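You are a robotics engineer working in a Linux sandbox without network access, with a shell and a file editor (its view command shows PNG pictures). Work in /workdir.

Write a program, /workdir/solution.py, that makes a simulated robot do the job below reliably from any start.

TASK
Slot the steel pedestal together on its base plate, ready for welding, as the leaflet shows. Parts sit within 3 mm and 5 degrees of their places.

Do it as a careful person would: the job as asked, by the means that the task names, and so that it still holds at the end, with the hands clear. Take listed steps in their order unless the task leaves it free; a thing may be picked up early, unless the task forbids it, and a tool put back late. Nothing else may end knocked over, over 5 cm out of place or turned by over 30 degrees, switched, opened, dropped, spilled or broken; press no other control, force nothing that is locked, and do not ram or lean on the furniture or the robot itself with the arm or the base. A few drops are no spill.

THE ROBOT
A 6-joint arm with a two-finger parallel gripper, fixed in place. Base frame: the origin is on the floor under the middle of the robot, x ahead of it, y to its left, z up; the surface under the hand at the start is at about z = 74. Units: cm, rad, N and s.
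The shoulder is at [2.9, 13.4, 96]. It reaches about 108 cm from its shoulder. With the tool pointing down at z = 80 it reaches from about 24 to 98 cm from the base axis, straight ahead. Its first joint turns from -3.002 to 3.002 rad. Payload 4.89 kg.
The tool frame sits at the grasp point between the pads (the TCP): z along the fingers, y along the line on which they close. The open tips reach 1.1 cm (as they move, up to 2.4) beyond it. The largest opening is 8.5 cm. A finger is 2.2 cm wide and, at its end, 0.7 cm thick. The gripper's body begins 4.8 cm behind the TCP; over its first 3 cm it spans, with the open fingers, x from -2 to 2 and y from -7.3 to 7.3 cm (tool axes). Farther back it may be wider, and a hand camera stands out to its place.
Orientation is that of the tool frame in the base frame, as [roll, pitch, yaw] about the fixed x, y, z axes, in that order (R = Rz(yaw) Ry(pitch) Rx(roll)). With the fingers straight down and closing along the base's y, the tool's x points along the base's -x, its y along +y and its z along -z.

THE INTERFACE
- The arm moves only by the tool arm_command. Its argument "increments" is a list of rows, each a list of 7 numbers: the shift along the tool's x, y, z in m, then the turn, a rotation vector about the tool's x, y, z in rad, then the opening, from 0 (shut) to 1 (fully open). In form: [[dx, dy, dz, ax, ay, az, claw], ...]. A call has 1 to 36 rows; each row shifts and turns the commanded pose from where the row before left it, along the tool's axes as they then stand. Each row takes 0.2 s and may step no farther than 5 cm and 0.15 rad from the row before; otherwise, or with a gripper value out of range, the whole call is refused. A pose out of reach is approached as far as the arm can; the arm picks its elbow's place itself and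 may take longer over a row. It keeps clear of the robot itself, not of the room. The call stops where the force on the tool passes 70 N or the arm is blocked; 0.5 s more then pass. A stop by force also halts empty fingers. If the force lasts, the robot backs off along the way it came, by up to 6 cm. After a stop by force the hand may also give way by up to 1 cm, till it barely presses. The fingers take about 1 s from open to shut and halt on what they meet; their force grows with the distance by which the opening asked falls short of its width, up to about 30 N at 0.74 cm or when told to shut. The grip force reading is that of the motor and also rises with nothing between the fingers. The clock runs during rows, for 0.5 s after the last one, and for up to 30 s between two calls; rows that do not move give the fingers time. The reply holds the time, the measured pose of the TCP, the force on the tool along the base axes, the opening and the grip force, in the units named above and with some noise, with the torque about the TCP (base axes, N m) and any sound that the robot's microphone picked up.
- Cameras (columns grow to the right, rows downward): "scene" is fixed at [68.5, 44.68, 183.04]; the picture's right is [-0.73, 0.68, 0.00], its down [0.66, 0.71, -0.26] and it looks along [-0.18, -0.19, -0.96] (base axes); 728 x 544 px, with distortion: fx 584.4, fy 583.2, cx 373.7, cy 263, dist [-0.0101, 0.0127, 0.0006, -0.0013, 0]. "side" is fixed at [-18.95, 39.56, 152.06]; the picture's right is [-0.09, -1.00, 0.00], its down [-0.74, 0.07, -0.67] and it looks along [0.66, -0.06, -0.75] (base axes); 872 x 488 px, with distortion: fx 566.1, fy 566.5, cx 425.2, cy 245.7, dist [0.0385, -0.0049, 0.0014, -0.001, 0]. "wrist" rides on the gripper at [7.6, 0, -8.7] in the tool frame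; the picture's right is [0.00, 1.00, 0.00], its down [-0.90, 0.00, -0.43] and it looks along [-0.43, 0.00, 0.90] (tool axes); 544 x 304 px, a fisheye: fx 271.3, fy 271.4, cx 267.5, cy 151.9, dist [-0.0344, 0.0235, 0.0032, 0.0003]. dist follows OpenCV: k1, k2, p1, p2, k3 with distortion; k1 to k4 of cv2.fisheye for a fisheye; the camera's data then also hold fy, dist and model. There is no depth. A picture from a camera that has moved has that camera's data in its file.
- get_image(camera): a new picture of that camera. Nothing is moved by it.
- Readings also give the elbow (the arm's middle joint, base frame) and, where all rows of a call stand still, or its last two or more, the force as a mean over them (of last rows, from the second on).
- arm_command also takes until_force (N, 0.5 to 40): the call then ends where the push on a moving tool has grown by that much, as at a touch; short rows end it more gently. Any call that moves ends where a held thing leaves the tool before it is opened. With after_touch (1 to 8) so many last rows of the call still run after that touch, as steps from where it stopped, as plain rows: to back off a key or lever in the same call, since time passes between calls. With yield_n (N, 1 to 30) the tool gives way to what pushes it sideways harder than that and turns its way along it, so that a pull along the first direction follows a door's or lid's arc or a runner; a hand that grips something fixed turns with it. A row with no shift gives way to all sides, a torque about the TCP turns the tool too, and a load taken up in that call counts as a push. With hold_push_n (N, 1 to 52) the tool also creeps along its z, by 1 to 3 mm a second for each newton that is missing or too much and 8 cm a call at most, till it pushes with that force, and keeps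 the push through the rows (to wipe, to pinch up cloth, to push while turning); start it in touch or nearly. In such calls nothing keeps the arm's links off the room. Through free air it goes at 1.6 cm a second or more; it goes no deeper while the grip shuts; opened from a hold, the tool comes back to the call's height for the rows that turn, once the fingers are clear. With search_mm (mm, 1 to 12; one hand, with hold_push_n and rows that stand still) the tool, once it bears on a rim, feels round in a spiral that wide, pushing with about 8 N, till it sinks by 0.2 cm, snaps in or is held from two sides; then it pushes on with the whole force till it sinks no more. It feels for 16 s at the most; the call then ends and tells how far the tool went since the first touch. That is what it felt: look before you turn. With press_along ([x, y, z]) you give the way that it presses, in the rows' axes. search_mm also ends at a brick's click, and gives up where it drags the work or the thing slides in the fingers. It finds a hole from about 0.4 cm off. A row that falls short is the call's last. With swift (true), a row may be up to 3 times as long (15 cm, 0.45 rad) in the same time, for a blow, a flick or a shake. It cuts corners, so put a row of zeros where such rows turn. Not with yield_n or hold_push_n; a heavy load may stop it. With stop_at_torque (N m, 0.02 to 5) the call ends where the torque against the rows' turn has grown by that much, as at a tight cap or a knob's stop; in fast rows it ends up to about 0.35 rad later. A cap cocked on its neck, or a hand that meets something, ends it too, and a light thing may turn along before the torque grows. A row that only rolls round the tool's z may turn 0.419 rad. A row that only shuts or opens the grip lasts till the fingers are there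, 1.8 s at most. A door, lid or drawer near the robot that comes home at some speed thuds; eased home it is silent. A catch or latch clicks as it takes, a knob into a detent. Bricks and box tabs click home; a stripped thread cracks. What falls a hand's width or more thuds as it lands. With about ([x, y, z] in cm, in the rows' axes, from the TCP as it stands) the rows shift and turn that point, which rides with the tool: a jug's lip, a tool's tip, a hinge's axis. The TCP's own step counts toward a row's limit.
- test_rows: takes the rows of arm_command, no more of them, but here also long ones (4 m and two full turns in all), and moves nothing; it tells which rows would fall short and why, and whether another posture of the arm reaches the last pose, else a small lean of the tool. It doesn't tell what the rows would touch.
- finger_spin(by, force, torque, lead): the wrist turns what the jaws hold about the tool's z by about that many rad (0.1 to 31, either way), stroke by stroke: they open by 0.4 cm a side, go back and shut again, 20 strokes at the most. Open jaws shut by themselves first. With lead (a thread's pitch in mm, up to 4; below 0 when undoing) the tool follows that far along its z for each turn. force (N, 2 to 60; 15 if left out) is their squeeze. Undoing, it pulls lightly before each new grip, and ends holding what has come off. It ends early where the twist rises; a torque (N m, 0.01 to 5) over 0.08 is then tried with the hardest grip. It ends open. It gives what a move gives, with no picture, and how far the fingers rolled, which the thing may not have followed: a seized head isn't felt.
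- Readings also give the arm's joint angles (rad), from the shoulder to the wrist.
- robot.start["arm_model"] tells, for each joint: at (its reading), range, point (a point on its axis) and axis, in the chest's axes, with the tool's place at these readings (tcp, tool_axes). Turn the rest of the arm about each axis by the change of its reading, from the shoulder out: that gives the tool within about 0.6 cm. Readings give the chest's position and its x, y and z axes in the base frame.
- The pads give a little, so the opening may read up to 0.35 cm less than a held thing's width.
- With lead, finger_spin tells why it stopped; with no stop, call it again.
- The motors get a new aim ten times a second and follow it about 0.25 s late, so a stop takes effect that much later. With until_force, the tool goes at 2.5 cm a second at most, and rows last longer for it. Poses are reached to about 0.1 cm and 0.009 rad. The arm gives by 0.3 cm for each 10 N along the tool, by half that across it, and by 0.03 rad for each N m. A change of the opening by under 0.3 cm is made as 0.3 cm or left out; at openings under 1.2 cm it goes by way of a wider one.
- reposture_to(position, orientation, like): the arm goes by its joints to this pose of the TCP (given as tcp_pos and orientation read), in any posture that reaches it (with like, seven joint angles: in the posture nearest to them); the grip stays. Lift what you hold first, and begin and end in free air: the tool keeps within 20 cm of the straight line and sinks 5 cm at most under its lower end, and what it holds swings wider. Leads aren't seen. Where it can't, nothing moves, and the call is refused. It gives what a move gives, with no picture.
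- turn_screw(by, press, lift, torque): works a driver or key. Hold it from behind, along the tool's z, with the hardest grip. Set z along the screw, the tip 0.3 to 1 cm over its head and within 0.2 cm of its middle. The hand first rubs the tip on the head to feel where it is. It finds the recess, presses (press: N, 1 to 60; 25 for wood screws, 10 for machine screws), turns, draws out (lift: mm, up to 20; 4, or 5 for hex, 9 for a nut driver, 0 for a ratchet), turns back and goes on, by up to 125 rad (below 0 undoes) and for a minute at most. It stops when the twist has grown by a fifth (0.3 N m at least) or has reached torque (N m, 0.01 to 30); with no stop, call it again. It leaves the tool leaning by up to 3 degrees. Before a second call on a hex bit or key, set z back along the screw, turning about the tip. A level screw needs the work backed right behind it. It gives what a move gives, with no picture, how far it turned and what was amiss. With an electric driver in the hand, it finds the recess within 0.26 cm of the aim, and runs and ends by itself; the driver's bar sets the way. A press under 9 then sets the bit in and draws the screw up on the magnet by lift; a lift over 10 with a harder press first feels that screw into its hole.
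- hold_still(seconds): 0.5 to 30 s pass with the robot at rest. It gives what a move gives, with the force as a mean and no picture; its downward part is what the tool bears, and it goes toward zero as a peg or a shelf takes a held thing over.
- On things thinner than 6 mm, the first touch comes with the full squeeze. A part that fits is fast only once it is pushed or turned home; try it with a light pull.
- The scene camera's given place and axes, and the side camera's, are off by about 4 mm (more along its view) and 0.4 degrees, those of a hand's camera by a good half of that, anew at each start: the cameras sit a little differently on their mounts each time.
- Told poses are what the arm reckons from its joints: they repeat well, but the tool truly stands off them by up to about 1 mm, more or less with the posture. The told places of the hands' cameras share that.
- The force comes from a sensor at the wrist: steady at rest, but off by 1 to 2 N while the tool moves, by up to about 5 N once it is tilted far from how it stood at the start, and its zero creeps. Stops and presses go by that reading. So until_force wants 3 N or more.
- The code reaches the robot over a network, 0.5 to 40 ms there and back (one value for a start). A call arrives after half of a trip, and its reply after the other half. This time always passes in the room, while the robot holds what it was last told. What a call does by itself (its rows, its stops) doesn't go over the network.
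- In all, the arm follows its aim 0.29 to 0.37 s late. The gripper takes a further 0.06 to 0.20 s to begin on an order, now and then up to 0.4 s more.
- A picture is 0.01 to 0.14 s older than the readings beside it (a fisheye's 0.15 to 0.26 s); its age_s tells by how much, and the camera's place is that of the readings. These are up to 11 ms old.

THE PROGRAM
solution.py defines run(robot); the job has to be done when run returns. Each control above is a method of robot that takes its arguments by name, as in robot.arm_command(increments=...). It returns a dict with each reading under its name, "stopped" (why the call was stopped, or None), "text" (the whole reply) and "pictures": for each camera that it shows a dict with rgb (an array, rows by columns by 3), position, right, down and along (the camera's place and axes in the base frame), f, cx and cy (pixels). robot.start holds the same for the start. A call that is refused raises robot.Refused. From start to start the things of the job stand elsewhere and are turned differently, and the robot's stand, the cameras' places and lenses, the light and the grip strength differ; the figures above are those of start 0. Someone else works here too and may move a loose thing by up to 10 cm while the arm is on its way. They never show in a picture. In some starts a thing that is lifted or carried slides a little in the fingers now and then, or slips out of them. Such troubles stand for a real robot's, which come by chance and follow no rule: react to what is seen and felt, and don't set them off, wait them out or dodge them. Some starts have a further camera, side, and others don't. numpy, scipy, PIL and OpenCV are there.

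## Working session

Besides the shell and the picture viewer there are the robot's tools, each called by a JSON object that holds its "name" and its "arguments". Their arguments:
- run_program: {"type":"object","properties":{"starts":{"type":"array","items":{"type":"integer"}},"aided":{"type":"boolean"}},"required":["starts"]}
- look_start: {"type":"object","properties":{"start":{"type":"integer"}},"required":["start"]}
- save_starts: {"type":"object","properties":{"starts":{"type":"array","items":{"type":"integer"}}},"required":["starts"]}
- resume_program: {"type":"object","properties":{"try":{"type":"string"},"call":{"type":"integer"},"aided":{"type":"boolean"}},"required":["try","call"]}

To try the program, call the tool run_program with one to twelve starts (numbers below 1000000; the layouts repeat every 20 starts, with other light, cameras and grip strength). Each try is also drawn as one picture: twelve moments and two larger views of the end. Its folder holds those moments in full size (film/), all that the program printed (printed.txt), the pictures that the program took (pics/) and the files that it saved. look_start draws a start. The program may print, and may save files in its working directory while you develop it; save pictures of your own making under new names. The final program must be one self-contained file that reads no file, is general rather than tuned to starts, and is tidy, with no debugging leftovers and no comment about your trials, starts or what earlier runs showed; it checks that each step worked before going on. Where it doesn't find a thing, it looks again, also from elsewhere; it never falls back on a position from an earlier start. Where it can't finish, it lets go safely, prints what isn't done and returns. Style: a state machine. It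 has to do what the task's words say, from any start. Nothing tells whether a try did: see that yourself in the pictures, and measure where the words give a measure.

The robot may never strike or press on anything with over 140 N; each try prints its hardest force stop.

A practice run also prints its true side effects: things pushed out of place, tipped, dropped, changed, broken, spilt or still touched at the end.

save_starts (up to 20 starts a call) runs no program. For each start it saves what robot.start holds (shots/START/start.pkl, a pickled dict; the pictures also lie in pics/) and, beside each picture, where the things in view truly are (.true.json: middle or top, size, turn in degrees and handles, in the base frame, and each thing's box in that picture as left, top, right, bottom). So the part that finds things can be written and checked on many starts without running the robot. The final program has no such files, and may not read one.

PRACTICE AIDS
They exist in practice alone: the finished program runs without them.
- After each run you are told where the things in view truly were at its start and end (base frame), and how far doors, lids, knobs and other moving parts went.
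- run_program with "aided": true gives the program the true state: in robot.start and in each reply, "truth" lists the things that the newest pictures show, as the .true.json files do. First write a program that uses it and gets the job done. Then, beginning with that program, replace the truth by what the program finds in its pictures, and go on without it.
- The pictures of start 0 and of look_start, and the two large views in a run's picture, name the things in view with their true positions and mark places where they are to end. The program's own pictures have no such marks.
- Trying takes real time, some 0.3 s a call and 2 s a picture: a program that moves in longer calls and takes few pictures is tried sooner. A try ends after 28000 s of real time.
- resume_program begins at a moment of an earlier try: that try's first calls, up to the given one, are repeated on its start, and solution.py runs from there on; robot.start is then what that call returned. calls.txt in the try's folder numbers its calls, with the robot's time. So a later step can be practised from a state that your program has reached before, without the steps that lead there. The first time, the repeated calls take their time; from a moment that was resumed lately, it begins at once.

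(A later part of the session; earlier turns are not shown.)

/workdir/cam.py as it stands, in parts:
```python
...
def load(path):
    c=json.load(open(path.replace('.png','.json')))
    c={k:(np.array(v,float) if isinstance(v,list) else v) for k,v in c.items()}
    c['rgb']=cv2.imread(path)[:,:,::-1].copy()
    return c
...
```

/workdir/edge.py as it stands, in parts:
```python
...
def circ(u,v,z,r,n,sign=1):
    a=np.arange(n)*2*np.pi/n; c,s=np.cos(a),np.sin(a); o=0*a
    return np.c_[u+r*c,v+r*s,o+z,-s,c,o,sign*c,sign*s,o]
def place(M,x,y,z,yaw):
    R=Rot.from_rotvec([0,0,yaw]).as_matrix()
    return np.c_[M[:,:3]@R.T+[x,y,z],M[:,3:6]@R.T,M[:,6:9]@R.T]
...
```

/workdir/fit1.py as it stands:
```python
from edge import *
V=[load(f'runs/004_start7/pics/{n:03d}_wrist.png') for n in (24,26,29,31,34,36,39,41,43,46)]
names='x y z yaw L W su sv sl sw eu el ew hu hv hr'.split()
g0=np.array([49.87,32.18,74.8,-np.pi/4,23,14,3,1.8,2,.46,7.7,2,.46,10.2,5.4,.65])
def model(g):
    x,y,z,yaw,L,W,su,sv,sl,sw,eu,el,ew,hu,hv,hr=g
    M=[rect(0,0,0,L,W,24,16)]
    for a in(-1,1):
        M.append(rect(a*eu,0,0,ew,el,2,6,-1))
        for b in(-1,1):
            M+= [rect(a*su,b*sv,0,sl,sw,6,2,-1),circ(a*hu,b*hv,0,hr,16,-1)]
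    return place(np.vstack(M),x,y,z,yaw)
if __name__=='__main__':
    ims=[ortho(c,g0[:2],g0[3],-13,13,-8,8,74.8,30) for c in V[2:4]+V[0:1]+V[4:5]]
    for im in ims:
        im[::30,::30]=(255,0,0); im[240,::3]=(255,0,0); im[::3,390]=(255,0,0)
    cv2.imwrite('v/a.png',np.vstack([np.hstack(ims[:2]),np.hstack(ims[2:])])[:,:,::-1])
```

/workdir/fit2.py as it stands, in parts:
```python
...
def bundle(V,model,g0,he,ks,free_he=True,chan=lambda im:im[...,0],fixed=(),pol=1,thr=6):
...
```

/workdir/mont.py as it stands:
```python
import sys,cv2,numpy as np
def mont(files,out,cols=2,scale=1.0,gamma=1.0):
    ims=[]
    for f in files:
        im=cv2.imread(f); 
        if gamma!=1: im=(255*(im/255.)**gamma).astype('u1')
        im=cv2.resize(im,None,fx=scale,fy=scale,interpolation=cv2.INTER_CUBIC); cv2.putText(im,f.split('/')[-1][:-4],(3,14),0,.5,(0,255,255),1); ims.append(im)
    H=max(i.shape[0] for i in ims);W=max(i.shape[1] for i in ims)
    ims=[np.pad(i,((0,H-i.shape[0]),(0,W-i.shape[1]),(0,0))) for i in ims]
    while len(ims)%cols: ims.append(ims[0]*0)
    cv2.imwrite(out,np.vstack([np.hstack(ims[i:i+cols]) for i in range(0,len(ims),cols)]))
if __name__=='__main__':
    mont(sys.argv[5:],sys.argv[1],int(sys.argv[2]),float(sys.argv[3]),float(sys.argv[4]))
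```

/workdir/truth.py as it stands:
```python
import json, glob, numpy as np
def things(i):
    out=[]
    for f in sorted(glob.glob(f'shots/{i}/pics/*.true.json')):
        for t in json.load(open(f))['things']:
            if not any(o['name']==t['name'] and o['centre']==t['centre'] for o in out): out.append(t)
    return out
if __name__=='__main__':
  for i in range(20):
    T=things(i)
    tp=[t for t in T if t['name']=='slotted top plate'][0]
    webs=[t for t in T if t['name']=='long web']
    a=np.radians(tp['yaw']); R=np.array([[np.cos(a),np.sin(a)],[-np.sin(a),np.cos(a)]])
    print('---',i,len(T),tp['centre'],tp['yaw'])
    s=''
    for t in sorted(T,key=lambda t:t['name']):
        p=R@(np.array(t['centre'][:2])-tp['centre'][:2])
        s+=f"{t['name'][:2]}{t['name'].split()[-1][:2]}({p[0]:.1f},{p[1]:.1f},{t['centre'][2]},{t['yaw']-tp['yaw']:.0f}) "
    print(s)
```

View /workdir/runs/008_start7/film.png

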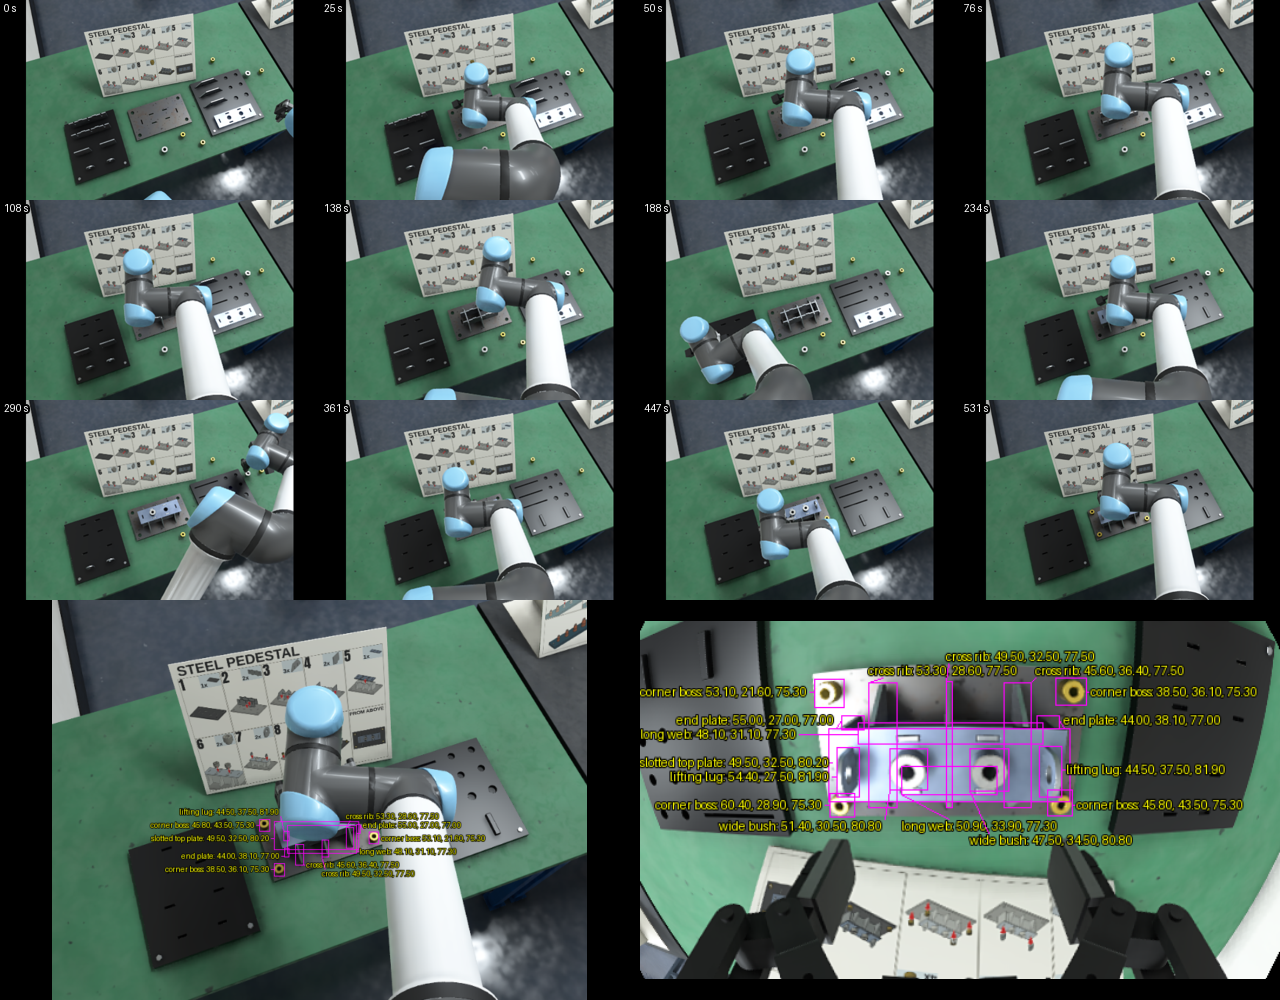

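```bash
cd /workdir; ls runs/008_start7/pics/*wrist.png | tail -n +2 > /tmp/l; wc -l /tmp/l; python3 mont.py v/a.png 4 0.85 0.75 $(sed -n '12,16p;28,33p;39,43p' /tmp/l); python3 mont.py v/b.png 4 0.85 0.75 $(sed -n '44,49p;57,62p;67,74p' /tmp/l)
```

```text
95 /tmp/l
```

View /workdir/v/a.png

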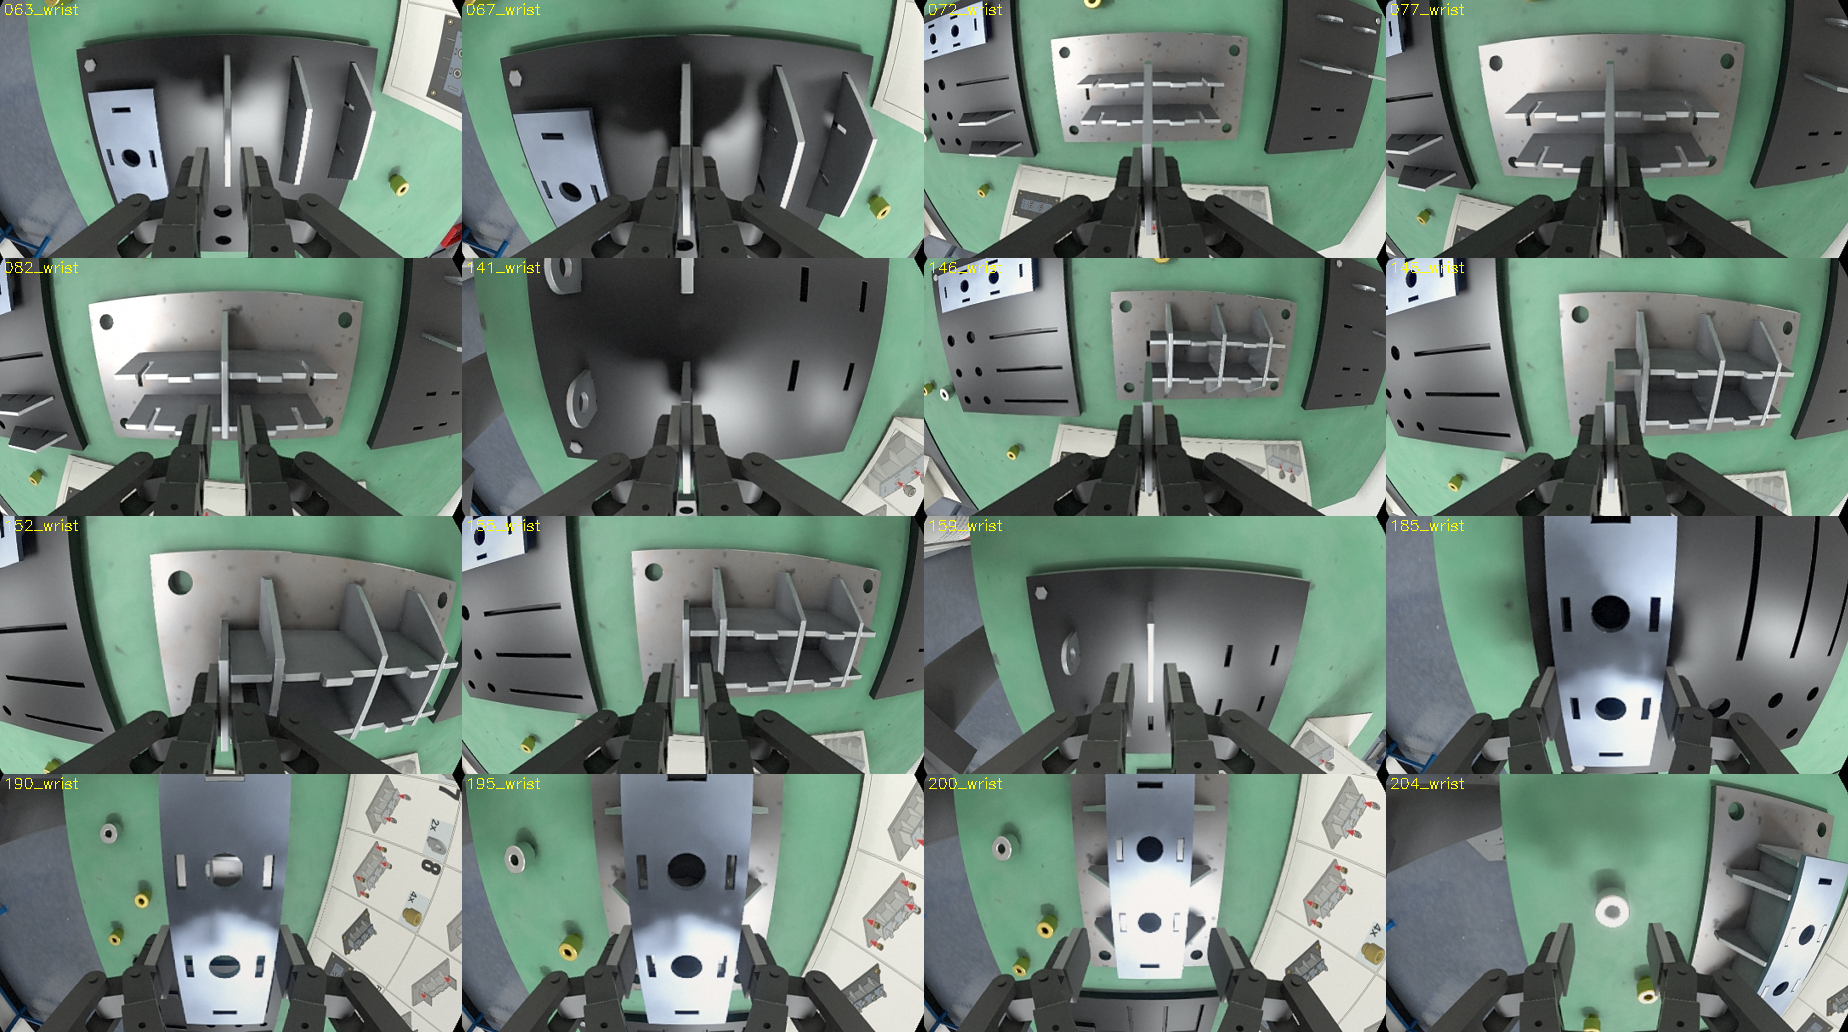

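View /workdir/v/b.png

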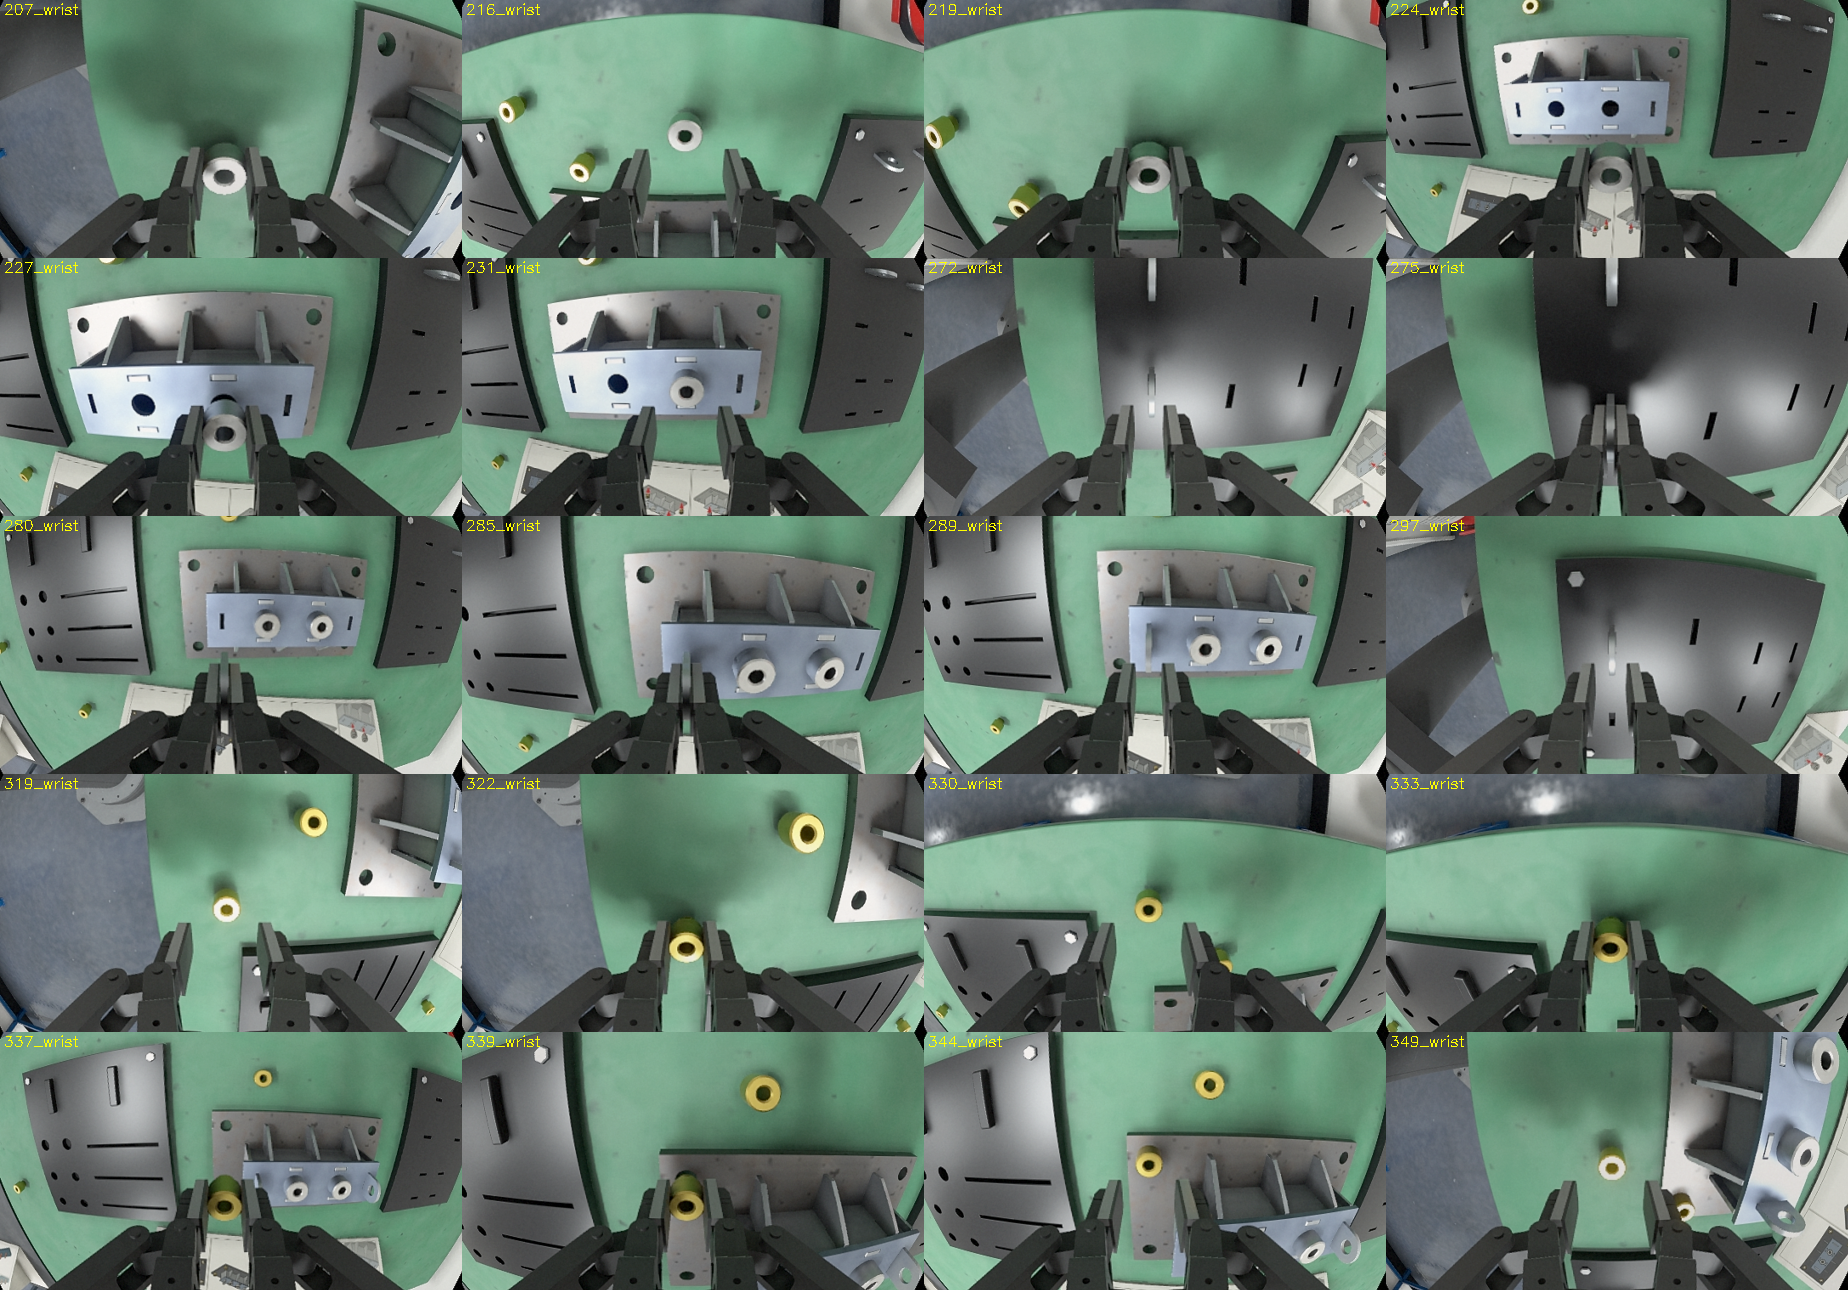

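```bash
cd /workdir; cat > fit5.py <<'E'
from fit2 import *
he=np.load('he7.npy')
L=lambda r,ns:[load(f'runs/{r}_start7/pics/{n:03d}_wrist.png') for n in ns]
def ring(g):
    x,y,z,ro,ri=g
    return place(np.vstack([circ(0,0,0,ro,24),circ(0,0,0,ri,16,-1)]),x,y,z,0)
g,_=bundle(L('004',(24,26,34,36)),ring,[37.2,24.3,76.5,1.25,.5],he,[4,3,2,1.5],False);print(g)
g,_=bundle(L('004',(24,26,34,36)),ring,[45.9,20.2,76.5,1.0,.45],he,[4,3,2,1.5],False);print(g)
# leaflet corners
P=lambda n,uv:(fix(L('003',[n])[0],he),np.array(uv)/1.4)
def T(*a): return tri([x[0] for x in a],[x[1] for x in a])
bl=T(P(15,(455,78)),P(17,(1340-762,90)),P(20,(671,531-426)),P(22,(1494-762,545-426)))
br=T(P(24,(310,937-852)),P(20,(88,536-426)),P(22,(944-762,521-426)))
tl=T(P(4,(459,382)),P(8,(678,771-426)),P(10,(1500-762,750-426)))
tr=T(P(13,(312,1238-852)),P(10,(941-762,790-426)))
print(bl,br,tl,tr,np.linalg.norm(bl-br),np.linalg.norm(tl-bl),np.linalg.norm(tr-br),np.degrees(np.arctan2(np.linalg.norm((tl-bl)[:2]),(tl-bl)[2])),np.degrees(np.arctan2(np.linalg.norm((tr-br)[:2]),(tr-br)[2])))
E
python3 fit5.py; python3 - <<'E'
import cv2,numpy as np
ims=[]
for i,c,b in ((1,'scene',(130,0,330,180)),(14,'scene',(250,230,450,460)),(13,'side',None),(4,'side',None),(9,'side',None),(8,'side',None)):
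    im=cv2.imread(f'/workdir/shots/{i}/pics/000_{c}.png')
    if b: im=cv2.resize(im[b[1]:b[3],b[0]:b[2]],None,fx=2.1,fy=2.1,interpolation=cv2.INTER_CUBIC)
    ims.append(np.pad(im,((0,488-im.shape[0]),(0,872-im.shape[1]),(0,0))))
cv2.imwrite('/workdir/v/a.png',np.vstack([np.hstack(ims[i:i+2]) for i in (0,2,4)]))
E
```

```text
rms [0.18, 0.12, 0.11, 0.21] [40, 40, 40, 40]
[37.2549 24.2889 76.4356  1.245   0.4828]
rms [0.29, 0.23, 0.18, 0.36] [40, 14, 40, 40]
[45.927  20.2614 76.4308  0.9751  0.3911]
[46.9897 58.5835 74.4721] [72.7513 25.322  74.365 ] [ 58.914   67.8446 100.3734] [ 83.9686  34.1309 100.4034] 42.071273238190244 29.98054751934548 29.688794624136257 30.23850205559798 28.711948386426517
```

View /workdir/v/a.png

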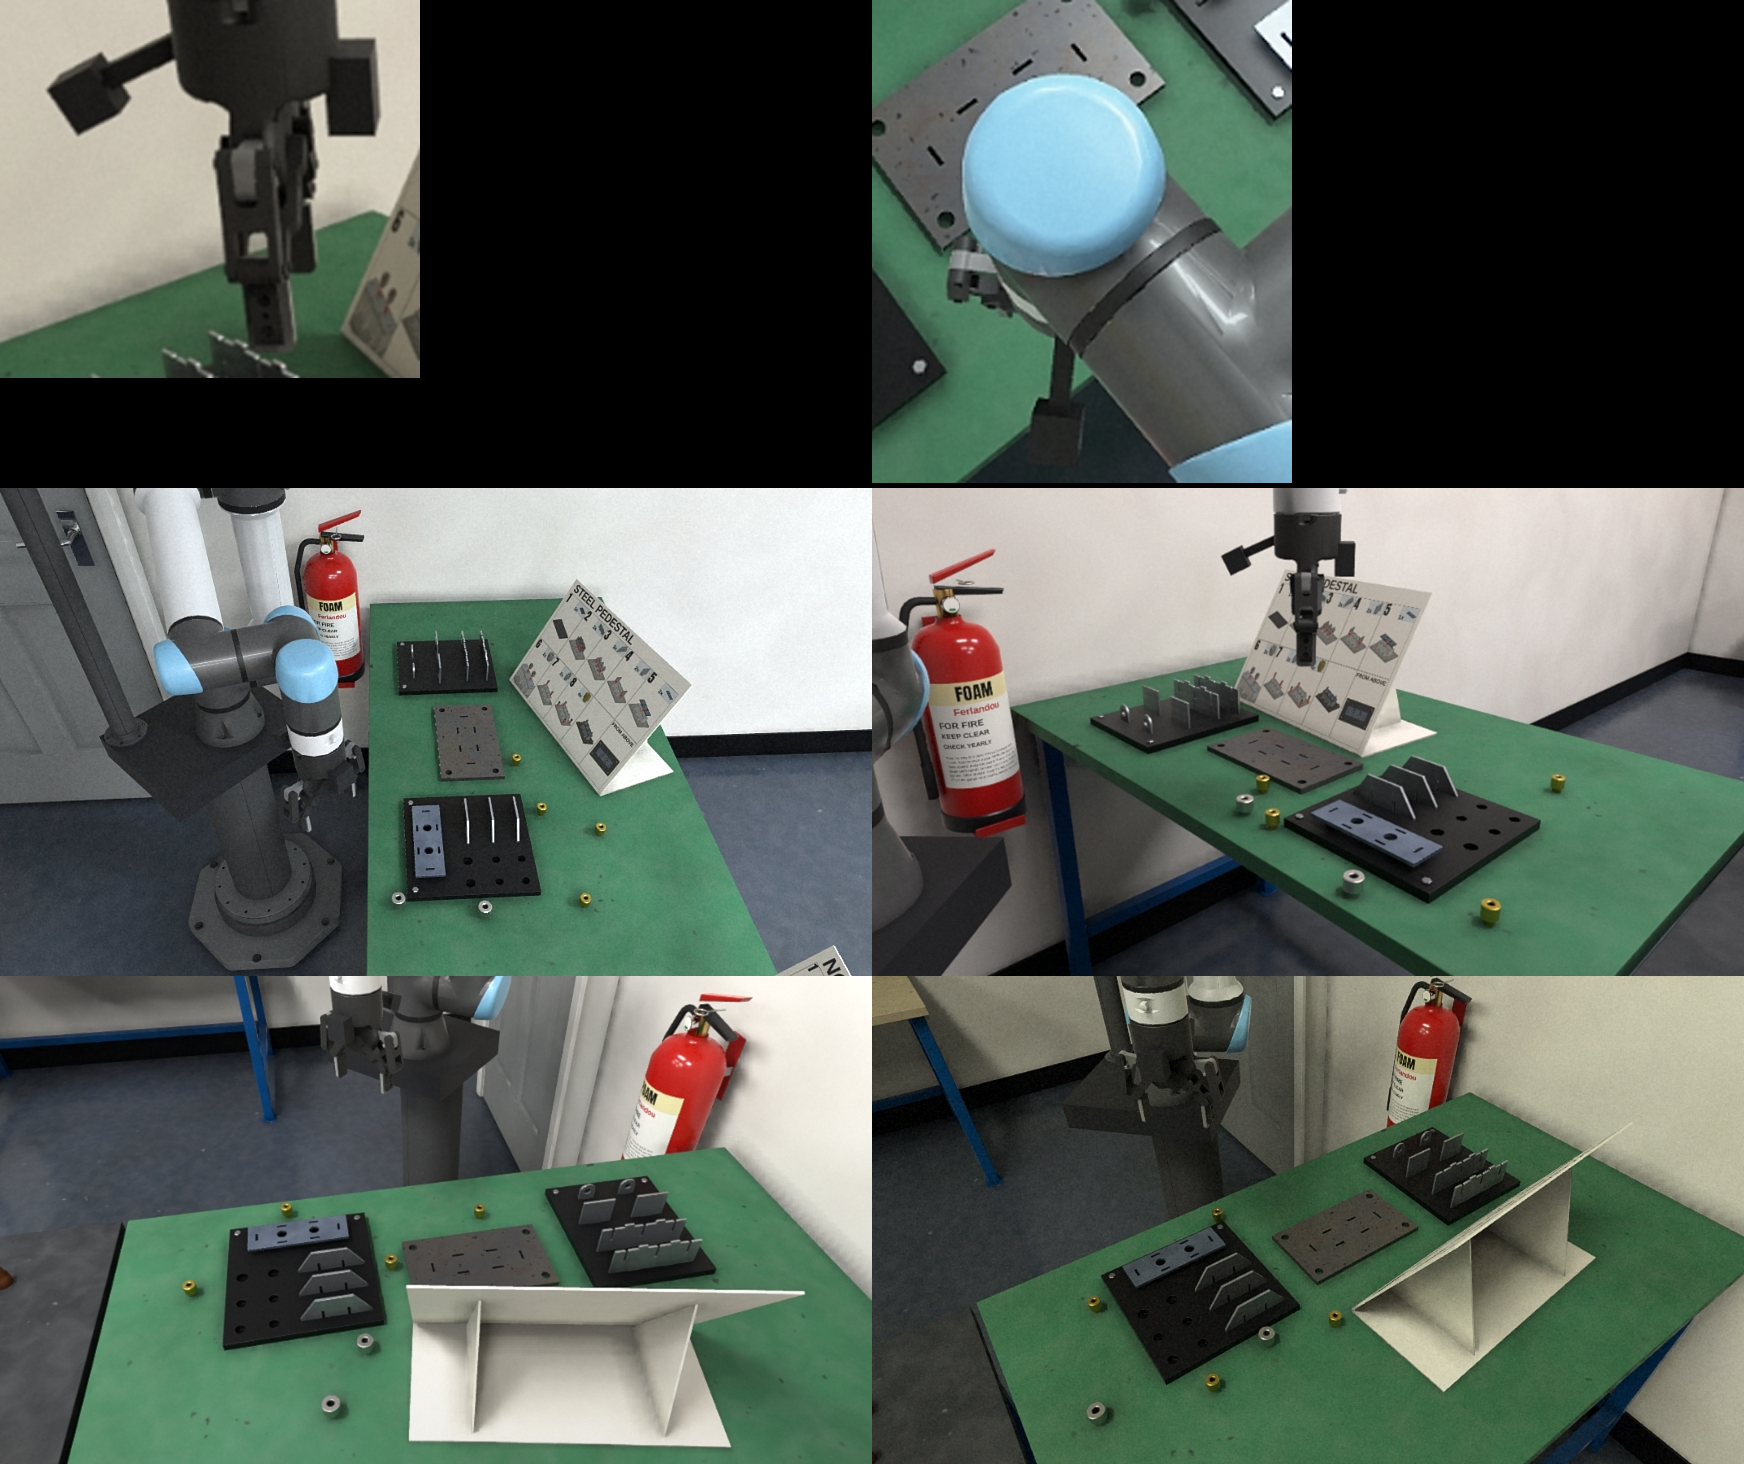

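```bash
cd /workdir; python3 - <<'E'
import pickle, numpy as np
from truth import things
for i in range(20):
    s=pickle.load(open(f'shots/{i}/start.pkl','rb')); m=s['arm_model']; P=np.array(m['point']); A=np.array(m['axis'])
    d=lambda a,b,ax:np.linalg.norm(np.cross(P[b]-P[a],A[ax]))
    r=sorted(round(float(np.hypot(t['centre'][0]-P[0][0],t['centre'][1]-P[0][1])),1) for t in things(i))
    print(i,P[0],s['chest position'],round(d(1,3,1),2),round(d(3,4,1),2),round(d(5,6,6),2),round(float((P[6]-P[0])@A[1]),2),r[0],r[-3:])
E
```

```text
0 [6. 0. 0.] [-0.01, -0.01, 96.01] 42.5 39.2 10.0 13.41 43.6 [75.0, 80.7, 85.1]
1 [6. 0. 0.] [0.0, 0.01, 96.02] 42.5 39.2 10.01 13.4 50.5 [79.2, 82.3, 86.4]
2 [6. 0. 0.] [-0.01, 0.03, 95.99] 42.5 39.19 10.0 13.39 42.2 [71.0, 79.1, 82.1]
3 [6. 0. 0.] [-0.0, -0.0, 96.0] 42.5 39.21 10.0 13.38 48.3 [83.8, 85.8, 88.0]
4 [6. 0. 0.] [0.01, -0.0, 96.01] 42.5 39.2 10.01 13.4 47.0 [74.6, 79.1, 91.0]
5 [6. 0. 0.] [0.01, -0.0, 95.99] 42.5 39.2 10.0 13.39 48.8 [79.3, 85.3, 88.2]
6 [6. 0. 0.] [-0.01, 0.0, 96.0] 42.5 39.19 10.0 13.4 47.3 [76.1, 77.5, 78.3]
7 [6. 0. 0.] [-0.01, 0.0, 96.0] 42.5 39.19 10.0 13.4 39.7 [78.8, 81.7, 82.7]
8 [6. 0. 0.] [-0.0, -0.01, 96.0] 42.5 39.21 9.99 13.4 42.7 [74.6, 78.2, 80.7]
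9 [6. 0. 0.] [0.01, -0.01, 95.99] 42.5 39.2 10.0 13.39 57.1 [82.8, 85.5, 95.9]
10 [6. 0. 0.] [0.0, -0.0, 96.0] 42.5 39.2 10.0 13.4 40.7 [70.5, 72.9, 79.8]
11 [6. 0. 0.] [-0.0, 0.01, 96.0] 42.5 39.2 10.0 13.4 48.0 [71.2, 78.3, 86.9]
12 [6. 0. 0.] [-0.02, -0.01, 96.01] 42.5 39.2 10.0 13.4 41.5 [67.8, 73.1, 77.1]
13 [6. 0. 0.] [0.01, -0.01, 95.99] 42.5 39.2 10.0 13.4 47.3 [71.4, 83.6, 84.8]
14 [6. 0. 0.] [-0.01, -0.0, 95.99] 42.5 39.2 10.0 13.39 57.2 [79.1, 85.8, 88.2]
15 [6. 0. 0.] [0.01, -0.0, 96.0] 42.49 39.2 10.0 13.4 42.8 [72.9, 75.1, 79.4]
16 [6. 0. 0.] [0.01, -0.01, 96.0] 42.5 39.2 10.0 13.41 45.0 [76.3, 77.1, 85.0]
17 [6. 0. 0.] [-0.01, -0.02, 95.98] 42.5 39.2 10.0 13.39 36.1 [66.0, 66.7, 72.0]
18 [6. 0. 0.] [-0.01, 0.01, 96.0] 42.5 39.2 10.0 13.4 53.3 [80.5, 85.2, 95.6]
19 [6. 0. 0.] [0.01, -0.01, 96.0] 42.5 39.2 10.01 13.42 44.0 [73.8, 76.1, 79.4]
```

```bash
cd /workdir; ls; cat solution.py; cat cam.py edge.py
```

```text
cam.py
edge.py
fit1.py
fit2.py
fit3.py
fit4.py
fit5.py
he7.npy
mont.py
pics
runs
shots
solution.py
start0
truth.py
v
xbase.py
import numpy as np, pickle
from scipy.spatial.transform import Rotation as Rot
CAM=np.array([7.6,0,-8.7])
def rpy(o): return Rot.from_euler('xyz',o).as_matrix()
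def down(yaw, lean=0.0):
    """fingers down; camera looks toward heading yaw; lean>0 tips the fingers toward heading"""
    h=np.array([np.cos(yaw),np.sin(yaw),0]); z=np.array([0,0,-1.0])*np.cos(lean)+h*np.sin(lean)
    y=np.array([-h[1],h[0],0]); return np.stack([np.cross(y,z),y,z],1)
class Arm:
    def __init__(s,robot):
        s.r=robot; s.last=robot.start; s.claw=min(1,robot.start['width']/8.5); s.sync()
    def sync(s):
        s.p=np.array(s.last['tcp_pos'],float); s.R=rpy(s.last['orientation'])
    def rows(s,way,claw,step=4.0,turn=0.13):
        p,R=s.p,s.R; out=[]
        for q,Q in way:
            q=np.array(q,float); rv=Rot.from_matrix(R.T@Q).as_rotvec()
            n=int(max(1,np.ceil(np.linalg.norm(q-p)/step),np.ceil(np.linalg.norm(rv)/turn)))
            d=(q-p)/n; dR=Rot.from_rotvec(rv/n).as_matrix()
            for i in range(n):
                out.append([*(R.T@d/100),*(rv/n),claw]); R=R@dR
            p=q
        return [[float(x) for x in r] for r in out],p,R
    def go(s,p,R=None,claw=None,step=4.0,still=0,**kw):
        if R is None: R=s.R
        if claw is not None: s.claw=claw
        rows,p,R=s.rows([(p,R)],s.claw,step)
        rows+=[[0]*6+[s.claw]]*still
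        for i in range(0,len(rows),36):
            s.last=s.r.arm_command(increments=rows[i:i+36],**kw)
        s.p,s.R=p,R
        L=s.last
        print('go',np.round(p,2),'->',L['tcp_pos'],'rot',np.round(Rot.from_matrix(rpy(L['orientation'])@R.T).as_rotvec(),4),'F',L['contact_force'],'M',L['moment'],'w',L['width'],L['grip_force'],L['stopped'],list(L['pictures']))
        if L['stopped']: print(L['text']); s.sync()
        return L
    def look(s,at,yaw,dist,lean=0.0):
        R=down(yaw,lean); al=R@np.array([-.43,0,.9025])
        p=np.array(at,float)-al*dist-R@CAM
        s.go(p,R,still=2); return s.r.get_image(camera='wrist')
def run(robot):
    import builtins
    A=Arm(robot)
    O=np.array([49.388,32.439]); yw=-0.7866; U=np.array([[np.cos(yw),np.sin(yw)],[-np.sin(yw),np.cos(yw)]])
    W=lambda u,v,z: np.r_[O+np.array([u,v])@U,z]
    def uv(L): p=np.array(L['tcp_pos']); return np.round(np.r_[U@(p[:2]-O),p[2]],2)
    def settle(p,R):
        A.go(p,R,still=1)
        for i in range(3):
            e=p-np.array(A.last['tcp_pos']); r=Rot.from_matrix(R@rpy(A.last['orientation']).T)
            if np.abs(e[:2]).max()<.04 and r.magnitude()<.006: break
            A.go(A.p+e*[1,1,0],(r if r.magnitude()>.006 else Rot.identity()).as_matrix()@A.R,still=1)
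        print('# settled',uv(A.last),i)
    pic=lambda c='wrist': robot.get_image(camera=c)
    def over(u,v,R,claw=None):
        A.go(np.r_[A.p[:2],93]); A.go(W(u,v,93),R,claw=claw)
    def pick(u,v,z,h,op):
        R=down(yw+np.radians(h)); over(u,v,R,op)
        settle(W(u,v,z+4.5),R); pic()
        A.go(np.r_[A.p[:2],z],until_force=8,step=1)
        A.go(A.p,claw=0,still=2); pic(); print('# gripped',uv(A.last),A.last['width'])
        A.go(A.p+[0,0,2],step=.5)
    def put(u,v,z,h,op,travel):
        R=down(yw+np.radians(h)); over(u,v,R); pic()
        settle(W(u,v,z+travel+.7),R); pic()
        L=A.go(np.r_[A.p[:2],z-.4],until_force=6,step=.25); print('# touched',uv(L),'wanted',u,v,z,L['contact_force'],L['moment'])
        for i in range(3):
            if L['tcp_pos'][2]<z+.12: break
            L=robot.arm_command(increments=[[0]*7]*3,hold_push_n=10,search_mm=2); print('# search',L['stopped'],uv(L),L['orientation'],L.get('mean force'),L['clock']); pic()
            A.last=L; A.sync()
        A.go(A.p,claw=op,still=3); A.go(A.p+[0,0,5],still=2); pic()
    for v0,v in ((1.98,2),(7,-2)):
        pick(-28,v0,79.6,0,.2); put(0,v,79.2,0,.17,.9)
    for v0,u in ((-2.96,0),(2,-5.5),(7,5.5)):
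        pick(24.5,v0,78.6,0,.2); put(u,0,79.2,90,.17,5)
    for u0,u in ((-23,7.75),(-33,-7.75)):
        pick(u0,-5.03,79.6,0,.2); put(u,0,79.2,90,.15,5.1)
    pick(29.51+1.5,-10.97,77.8,0,.85); put(1.5,0,81.4,0,.8,.5)
    T=lambda x,y: U@(np.array([x,y])-.1-O)
    for xy,u in (((37.3,24.4),-2.75),((84.6,5.2),2.75)):
        pick(*T(*xy),77.3,0,.5); A.go(A.p-[0,0,2]); A.go(A.p,claw=.5,still=3); p=uv(A.last); pick(p[0],p[1],77.3,90,.5); put(u,0,82.9,90,.42,.9)
    for u0,u in ((-24,7),(-32,-7)):
        pick(u0,-11.53,78.1,0,.2); put(u,0,83.2,90,.17,.5)
    for xy,u,v in (((46.4,11.8),10.3,-5.2),((46,20.3),-10.3,-5.2),((88.7,0),10.3,5.2),((84.7,22.1),-10.3,5.2)):
        pick(*T(*xy),77.5,0,.45); A.go(A.p-[0,0,2]); A.go(A.p,claw=.45,still=3); p=uv(A.last); pick(p[0],p[1],77.5,90,.45); put(u,v,77.6,90,.36,.9)
    over(0,0,down(yw+np.pi/2),1); pic(); pic('side')
import numpy as np, cv2, json
def load(path):
    c=json.load(open(path.replace('.png','.json')))
    c={k:(np.array(v,float) if isinstance(v,list) else v) for k,v in c.items()}
    c['rgb']=cv2.imread(path)[:,:,::-1].copy()
    return c
def axes(c): return np.array([c['right'],c['down'],c['along']],float)
def project(c,P):
    P=np.asarray(P,float); q=(P-c['position'])@axes(c).T
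    x,y=q[...,0]/q[...,2],q[...,1]/q[...,2]; d=c['dist']
    if c['model']=='fisheye':
        r=np.hypot(q[...,0],q[...,1])+1e-12; t=np.arctan2(r,q[...,2]); t2=t*t
        s=t*(1+t2*(d[0]+t2*(d[1]+t2*(d[2]+t2*d[3]))))/r; x,y=q[...,0]*s,q[...,1]*s
    else:
        r2=x*x+y*y; k=1+r2*(d[0]+r2*(d[1]+r2*d[4]))
        x,y=x*k+2*d[2]*x*y+d[3]*(r2+2*x*x), y*k+d[2]*(r2+2*y*y)+2*d[3]*x*y
    return np.stack([c['f']*x+c['cx'],c['fy']*y+c['cy']],-1)
def rays(c,uv):
    uv=np.asarray(uv,float).reshape(-1,1,2); K=np.array([[c['f'],0,c['cx']],[0,c['fy'],c['cy']],[0,0,1]])
    n=cv2.fisheye.undistortPoints(uv,K,c['dist']) if c['model']=='fisheye' else cv2.undistortPoints(uv,K,c['dist'])
    n=np.c_[n.reshape(-1,2),np.ones(len(uv))]@axes(c)
    return n/np.linalg.norm(n,axis=1,keepdims=True)
def onz(c,uv,z):
    r=rays(c,uv); return c['position']+r*((z-c['position'][2])/r[:,2])[:,None]
def tri(cs,uvs):
    A=np.zeros((3,3));b=np.zeros(3)
    for c,uv in zip(cs,uvs):
        r=rays(c,uv)[0];M=np.eye(3)-np.outer(r,r);A+=M;b+=M@c['position']
    return np.linalg.solve(A,b)
import numpy as np, cv2
from cam import *
from scipy.optimize import least_squares
from scipy.spatial.transform import Rotation as Rot
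from scipy.ndimage import map_coordinates
def fix(c,he):
    A=axes(c); u,_,vt=np.linalg.svd(A); A=u@vt
    d=dict(c); d['position']=c['position']+he[:3]@A
    A2=Rot.from_rotvec(he[3:]).as_matrix().T@A
    d['right'],d['down'],d['along']=A2; return d
def seg(a,b,n,out,m=0.08):
    a,b=np.array(a,float),np.array(b,float); L=np.linalg.norm(b-a); t=np.linspace(m,L-m,n)[:,None]/L if n>1 else np.array([[.5]])
    return np.c_[a+(b-a)*t,np.tile((b-a)/L,(n,1)),np.tile(out,(n,1))]
def rect(u,v,z,l,w,nl,nw,sign=1):
    # 'out' points from the face to what is beside it
    return np.vstack([seg((u-l/2,v+s*w/2,z),(u+l/2,v+s*w/2,z),nl,(0,s*sign,0),min(.15,l/4)) for s in(-1,1)]+[seg((u+s*l/2,v-w/2,z),(u+s*l/2,v+w/2,z),nw,(s*sign,0,0),min(.15,w/4)) for s in(-1,1)])
def circ(u,v,z,r,n,sign=1):
    a=np.arange(n)*2*np.pi/n; c,s=np.cos(a),np.sin(a); o=0*a
    return np.c_[u+r*c,v+r*s,o+z,-s,c,o,sign*c,sign*s,o]
def place(M,x,y,z,yaw):
    R=Rot.from_rotvec([0,0,yaw]).as_matrix()
    return np.c_[M[:,:3]@R.T+[x,y,z],M[:,3:6]@R.T,M[:,6:9]@R.T]
def measure(c,M,k,gray,thr=6,pol=1):
    p=project(c,M[:,:3]); t=project(c,M[:,:3]+.01*M[:,3:6])-p; o=project(c,M[:,:3]+.01*M[:,6:9])-p
    n=np.c_[-t[:,1],t[:,0]]; n/=np.linalg.norm(n,axis=1,keepdims=True); n*=np.sign((n*o).sum(1))[:,None]
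    s=np.arange(-k-1,k+1.01,.25)
    X=p[:,None]+n[:,None]*s[None,:,None]
    I=map_coordinates(gray,[X[...,1],X[...,0]],order=3,mode='nearest')
    G=(I[:,:-4]-I[:,4:]); s=s[2:-2]
    G=G*pol if pol else abs(G)
    j=np.argmax((G*np.exp(-.5*(s/k)**2))[:,1:-1],1)+1; i=np.arange(len(j))
    for _ in range(3):
        j=np.clip(j+(G[i,j+1]>G[i,j])*1-(G[i,j-1]>G[i,j])*1,1,len(s)-2)
    a,b,d=G[i,j-1],G[i,j],G[i,j+1]
    off=s[j]+.25*np.clip(.5*(a-d)/(a-2*b+d-1e-9),-1,1)
    H,W=gray.shape
    ok=(b>thr)&(b>=a)&(b>=d)&(p[:,0]>3)&(p[:,0]<W-4)&(p[:,1]>3)&(p[:,1]<H-4)
    if c['model']=='fisheye':
        ok&=~((p[:,1]>183)&(abs(p[:,0]-267)>78)&(abs(p[:,0]-267)<125+(p[:,1]-183)*1.1))
    return p+n*off[:,None],n,ok
def draw(c,M,s=3,g=.7,col=(0,0,255)):
    im=cv2.resize((255*(c['rgb'][:,:,::-1]/255.)**g).astype('u1'),None,fx=s,fy=s,interpolation=cv2.INTER_CUBIC)
    for p in project(c,M[:,:3]):
        if np.all(abs(p)<5000): cv2.circle(im,(int((p[0]+.5)*s),int((p[1]+.5)*s)),1,col,-1)
    return im
def ortho(c,O,yaw,u0,u1,v0,v1,z,res=40):
    u,v=np.meshgrid(np.arange(u0,u1,1/res),np.arange(v1,v0,-1/res))
    P=np.stack([O[0]+u*np.cos(yaw)-v*np.sin(yaw),O[1]+u*np.sin(yaw)+v*np.cos(yaw),0*u+z],-1)
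    q=project(c,P).astype('f4'); return cv2.remap(c['rgb'],q[...,0],q[...,1],cv2.INTER_CUBIC)
```

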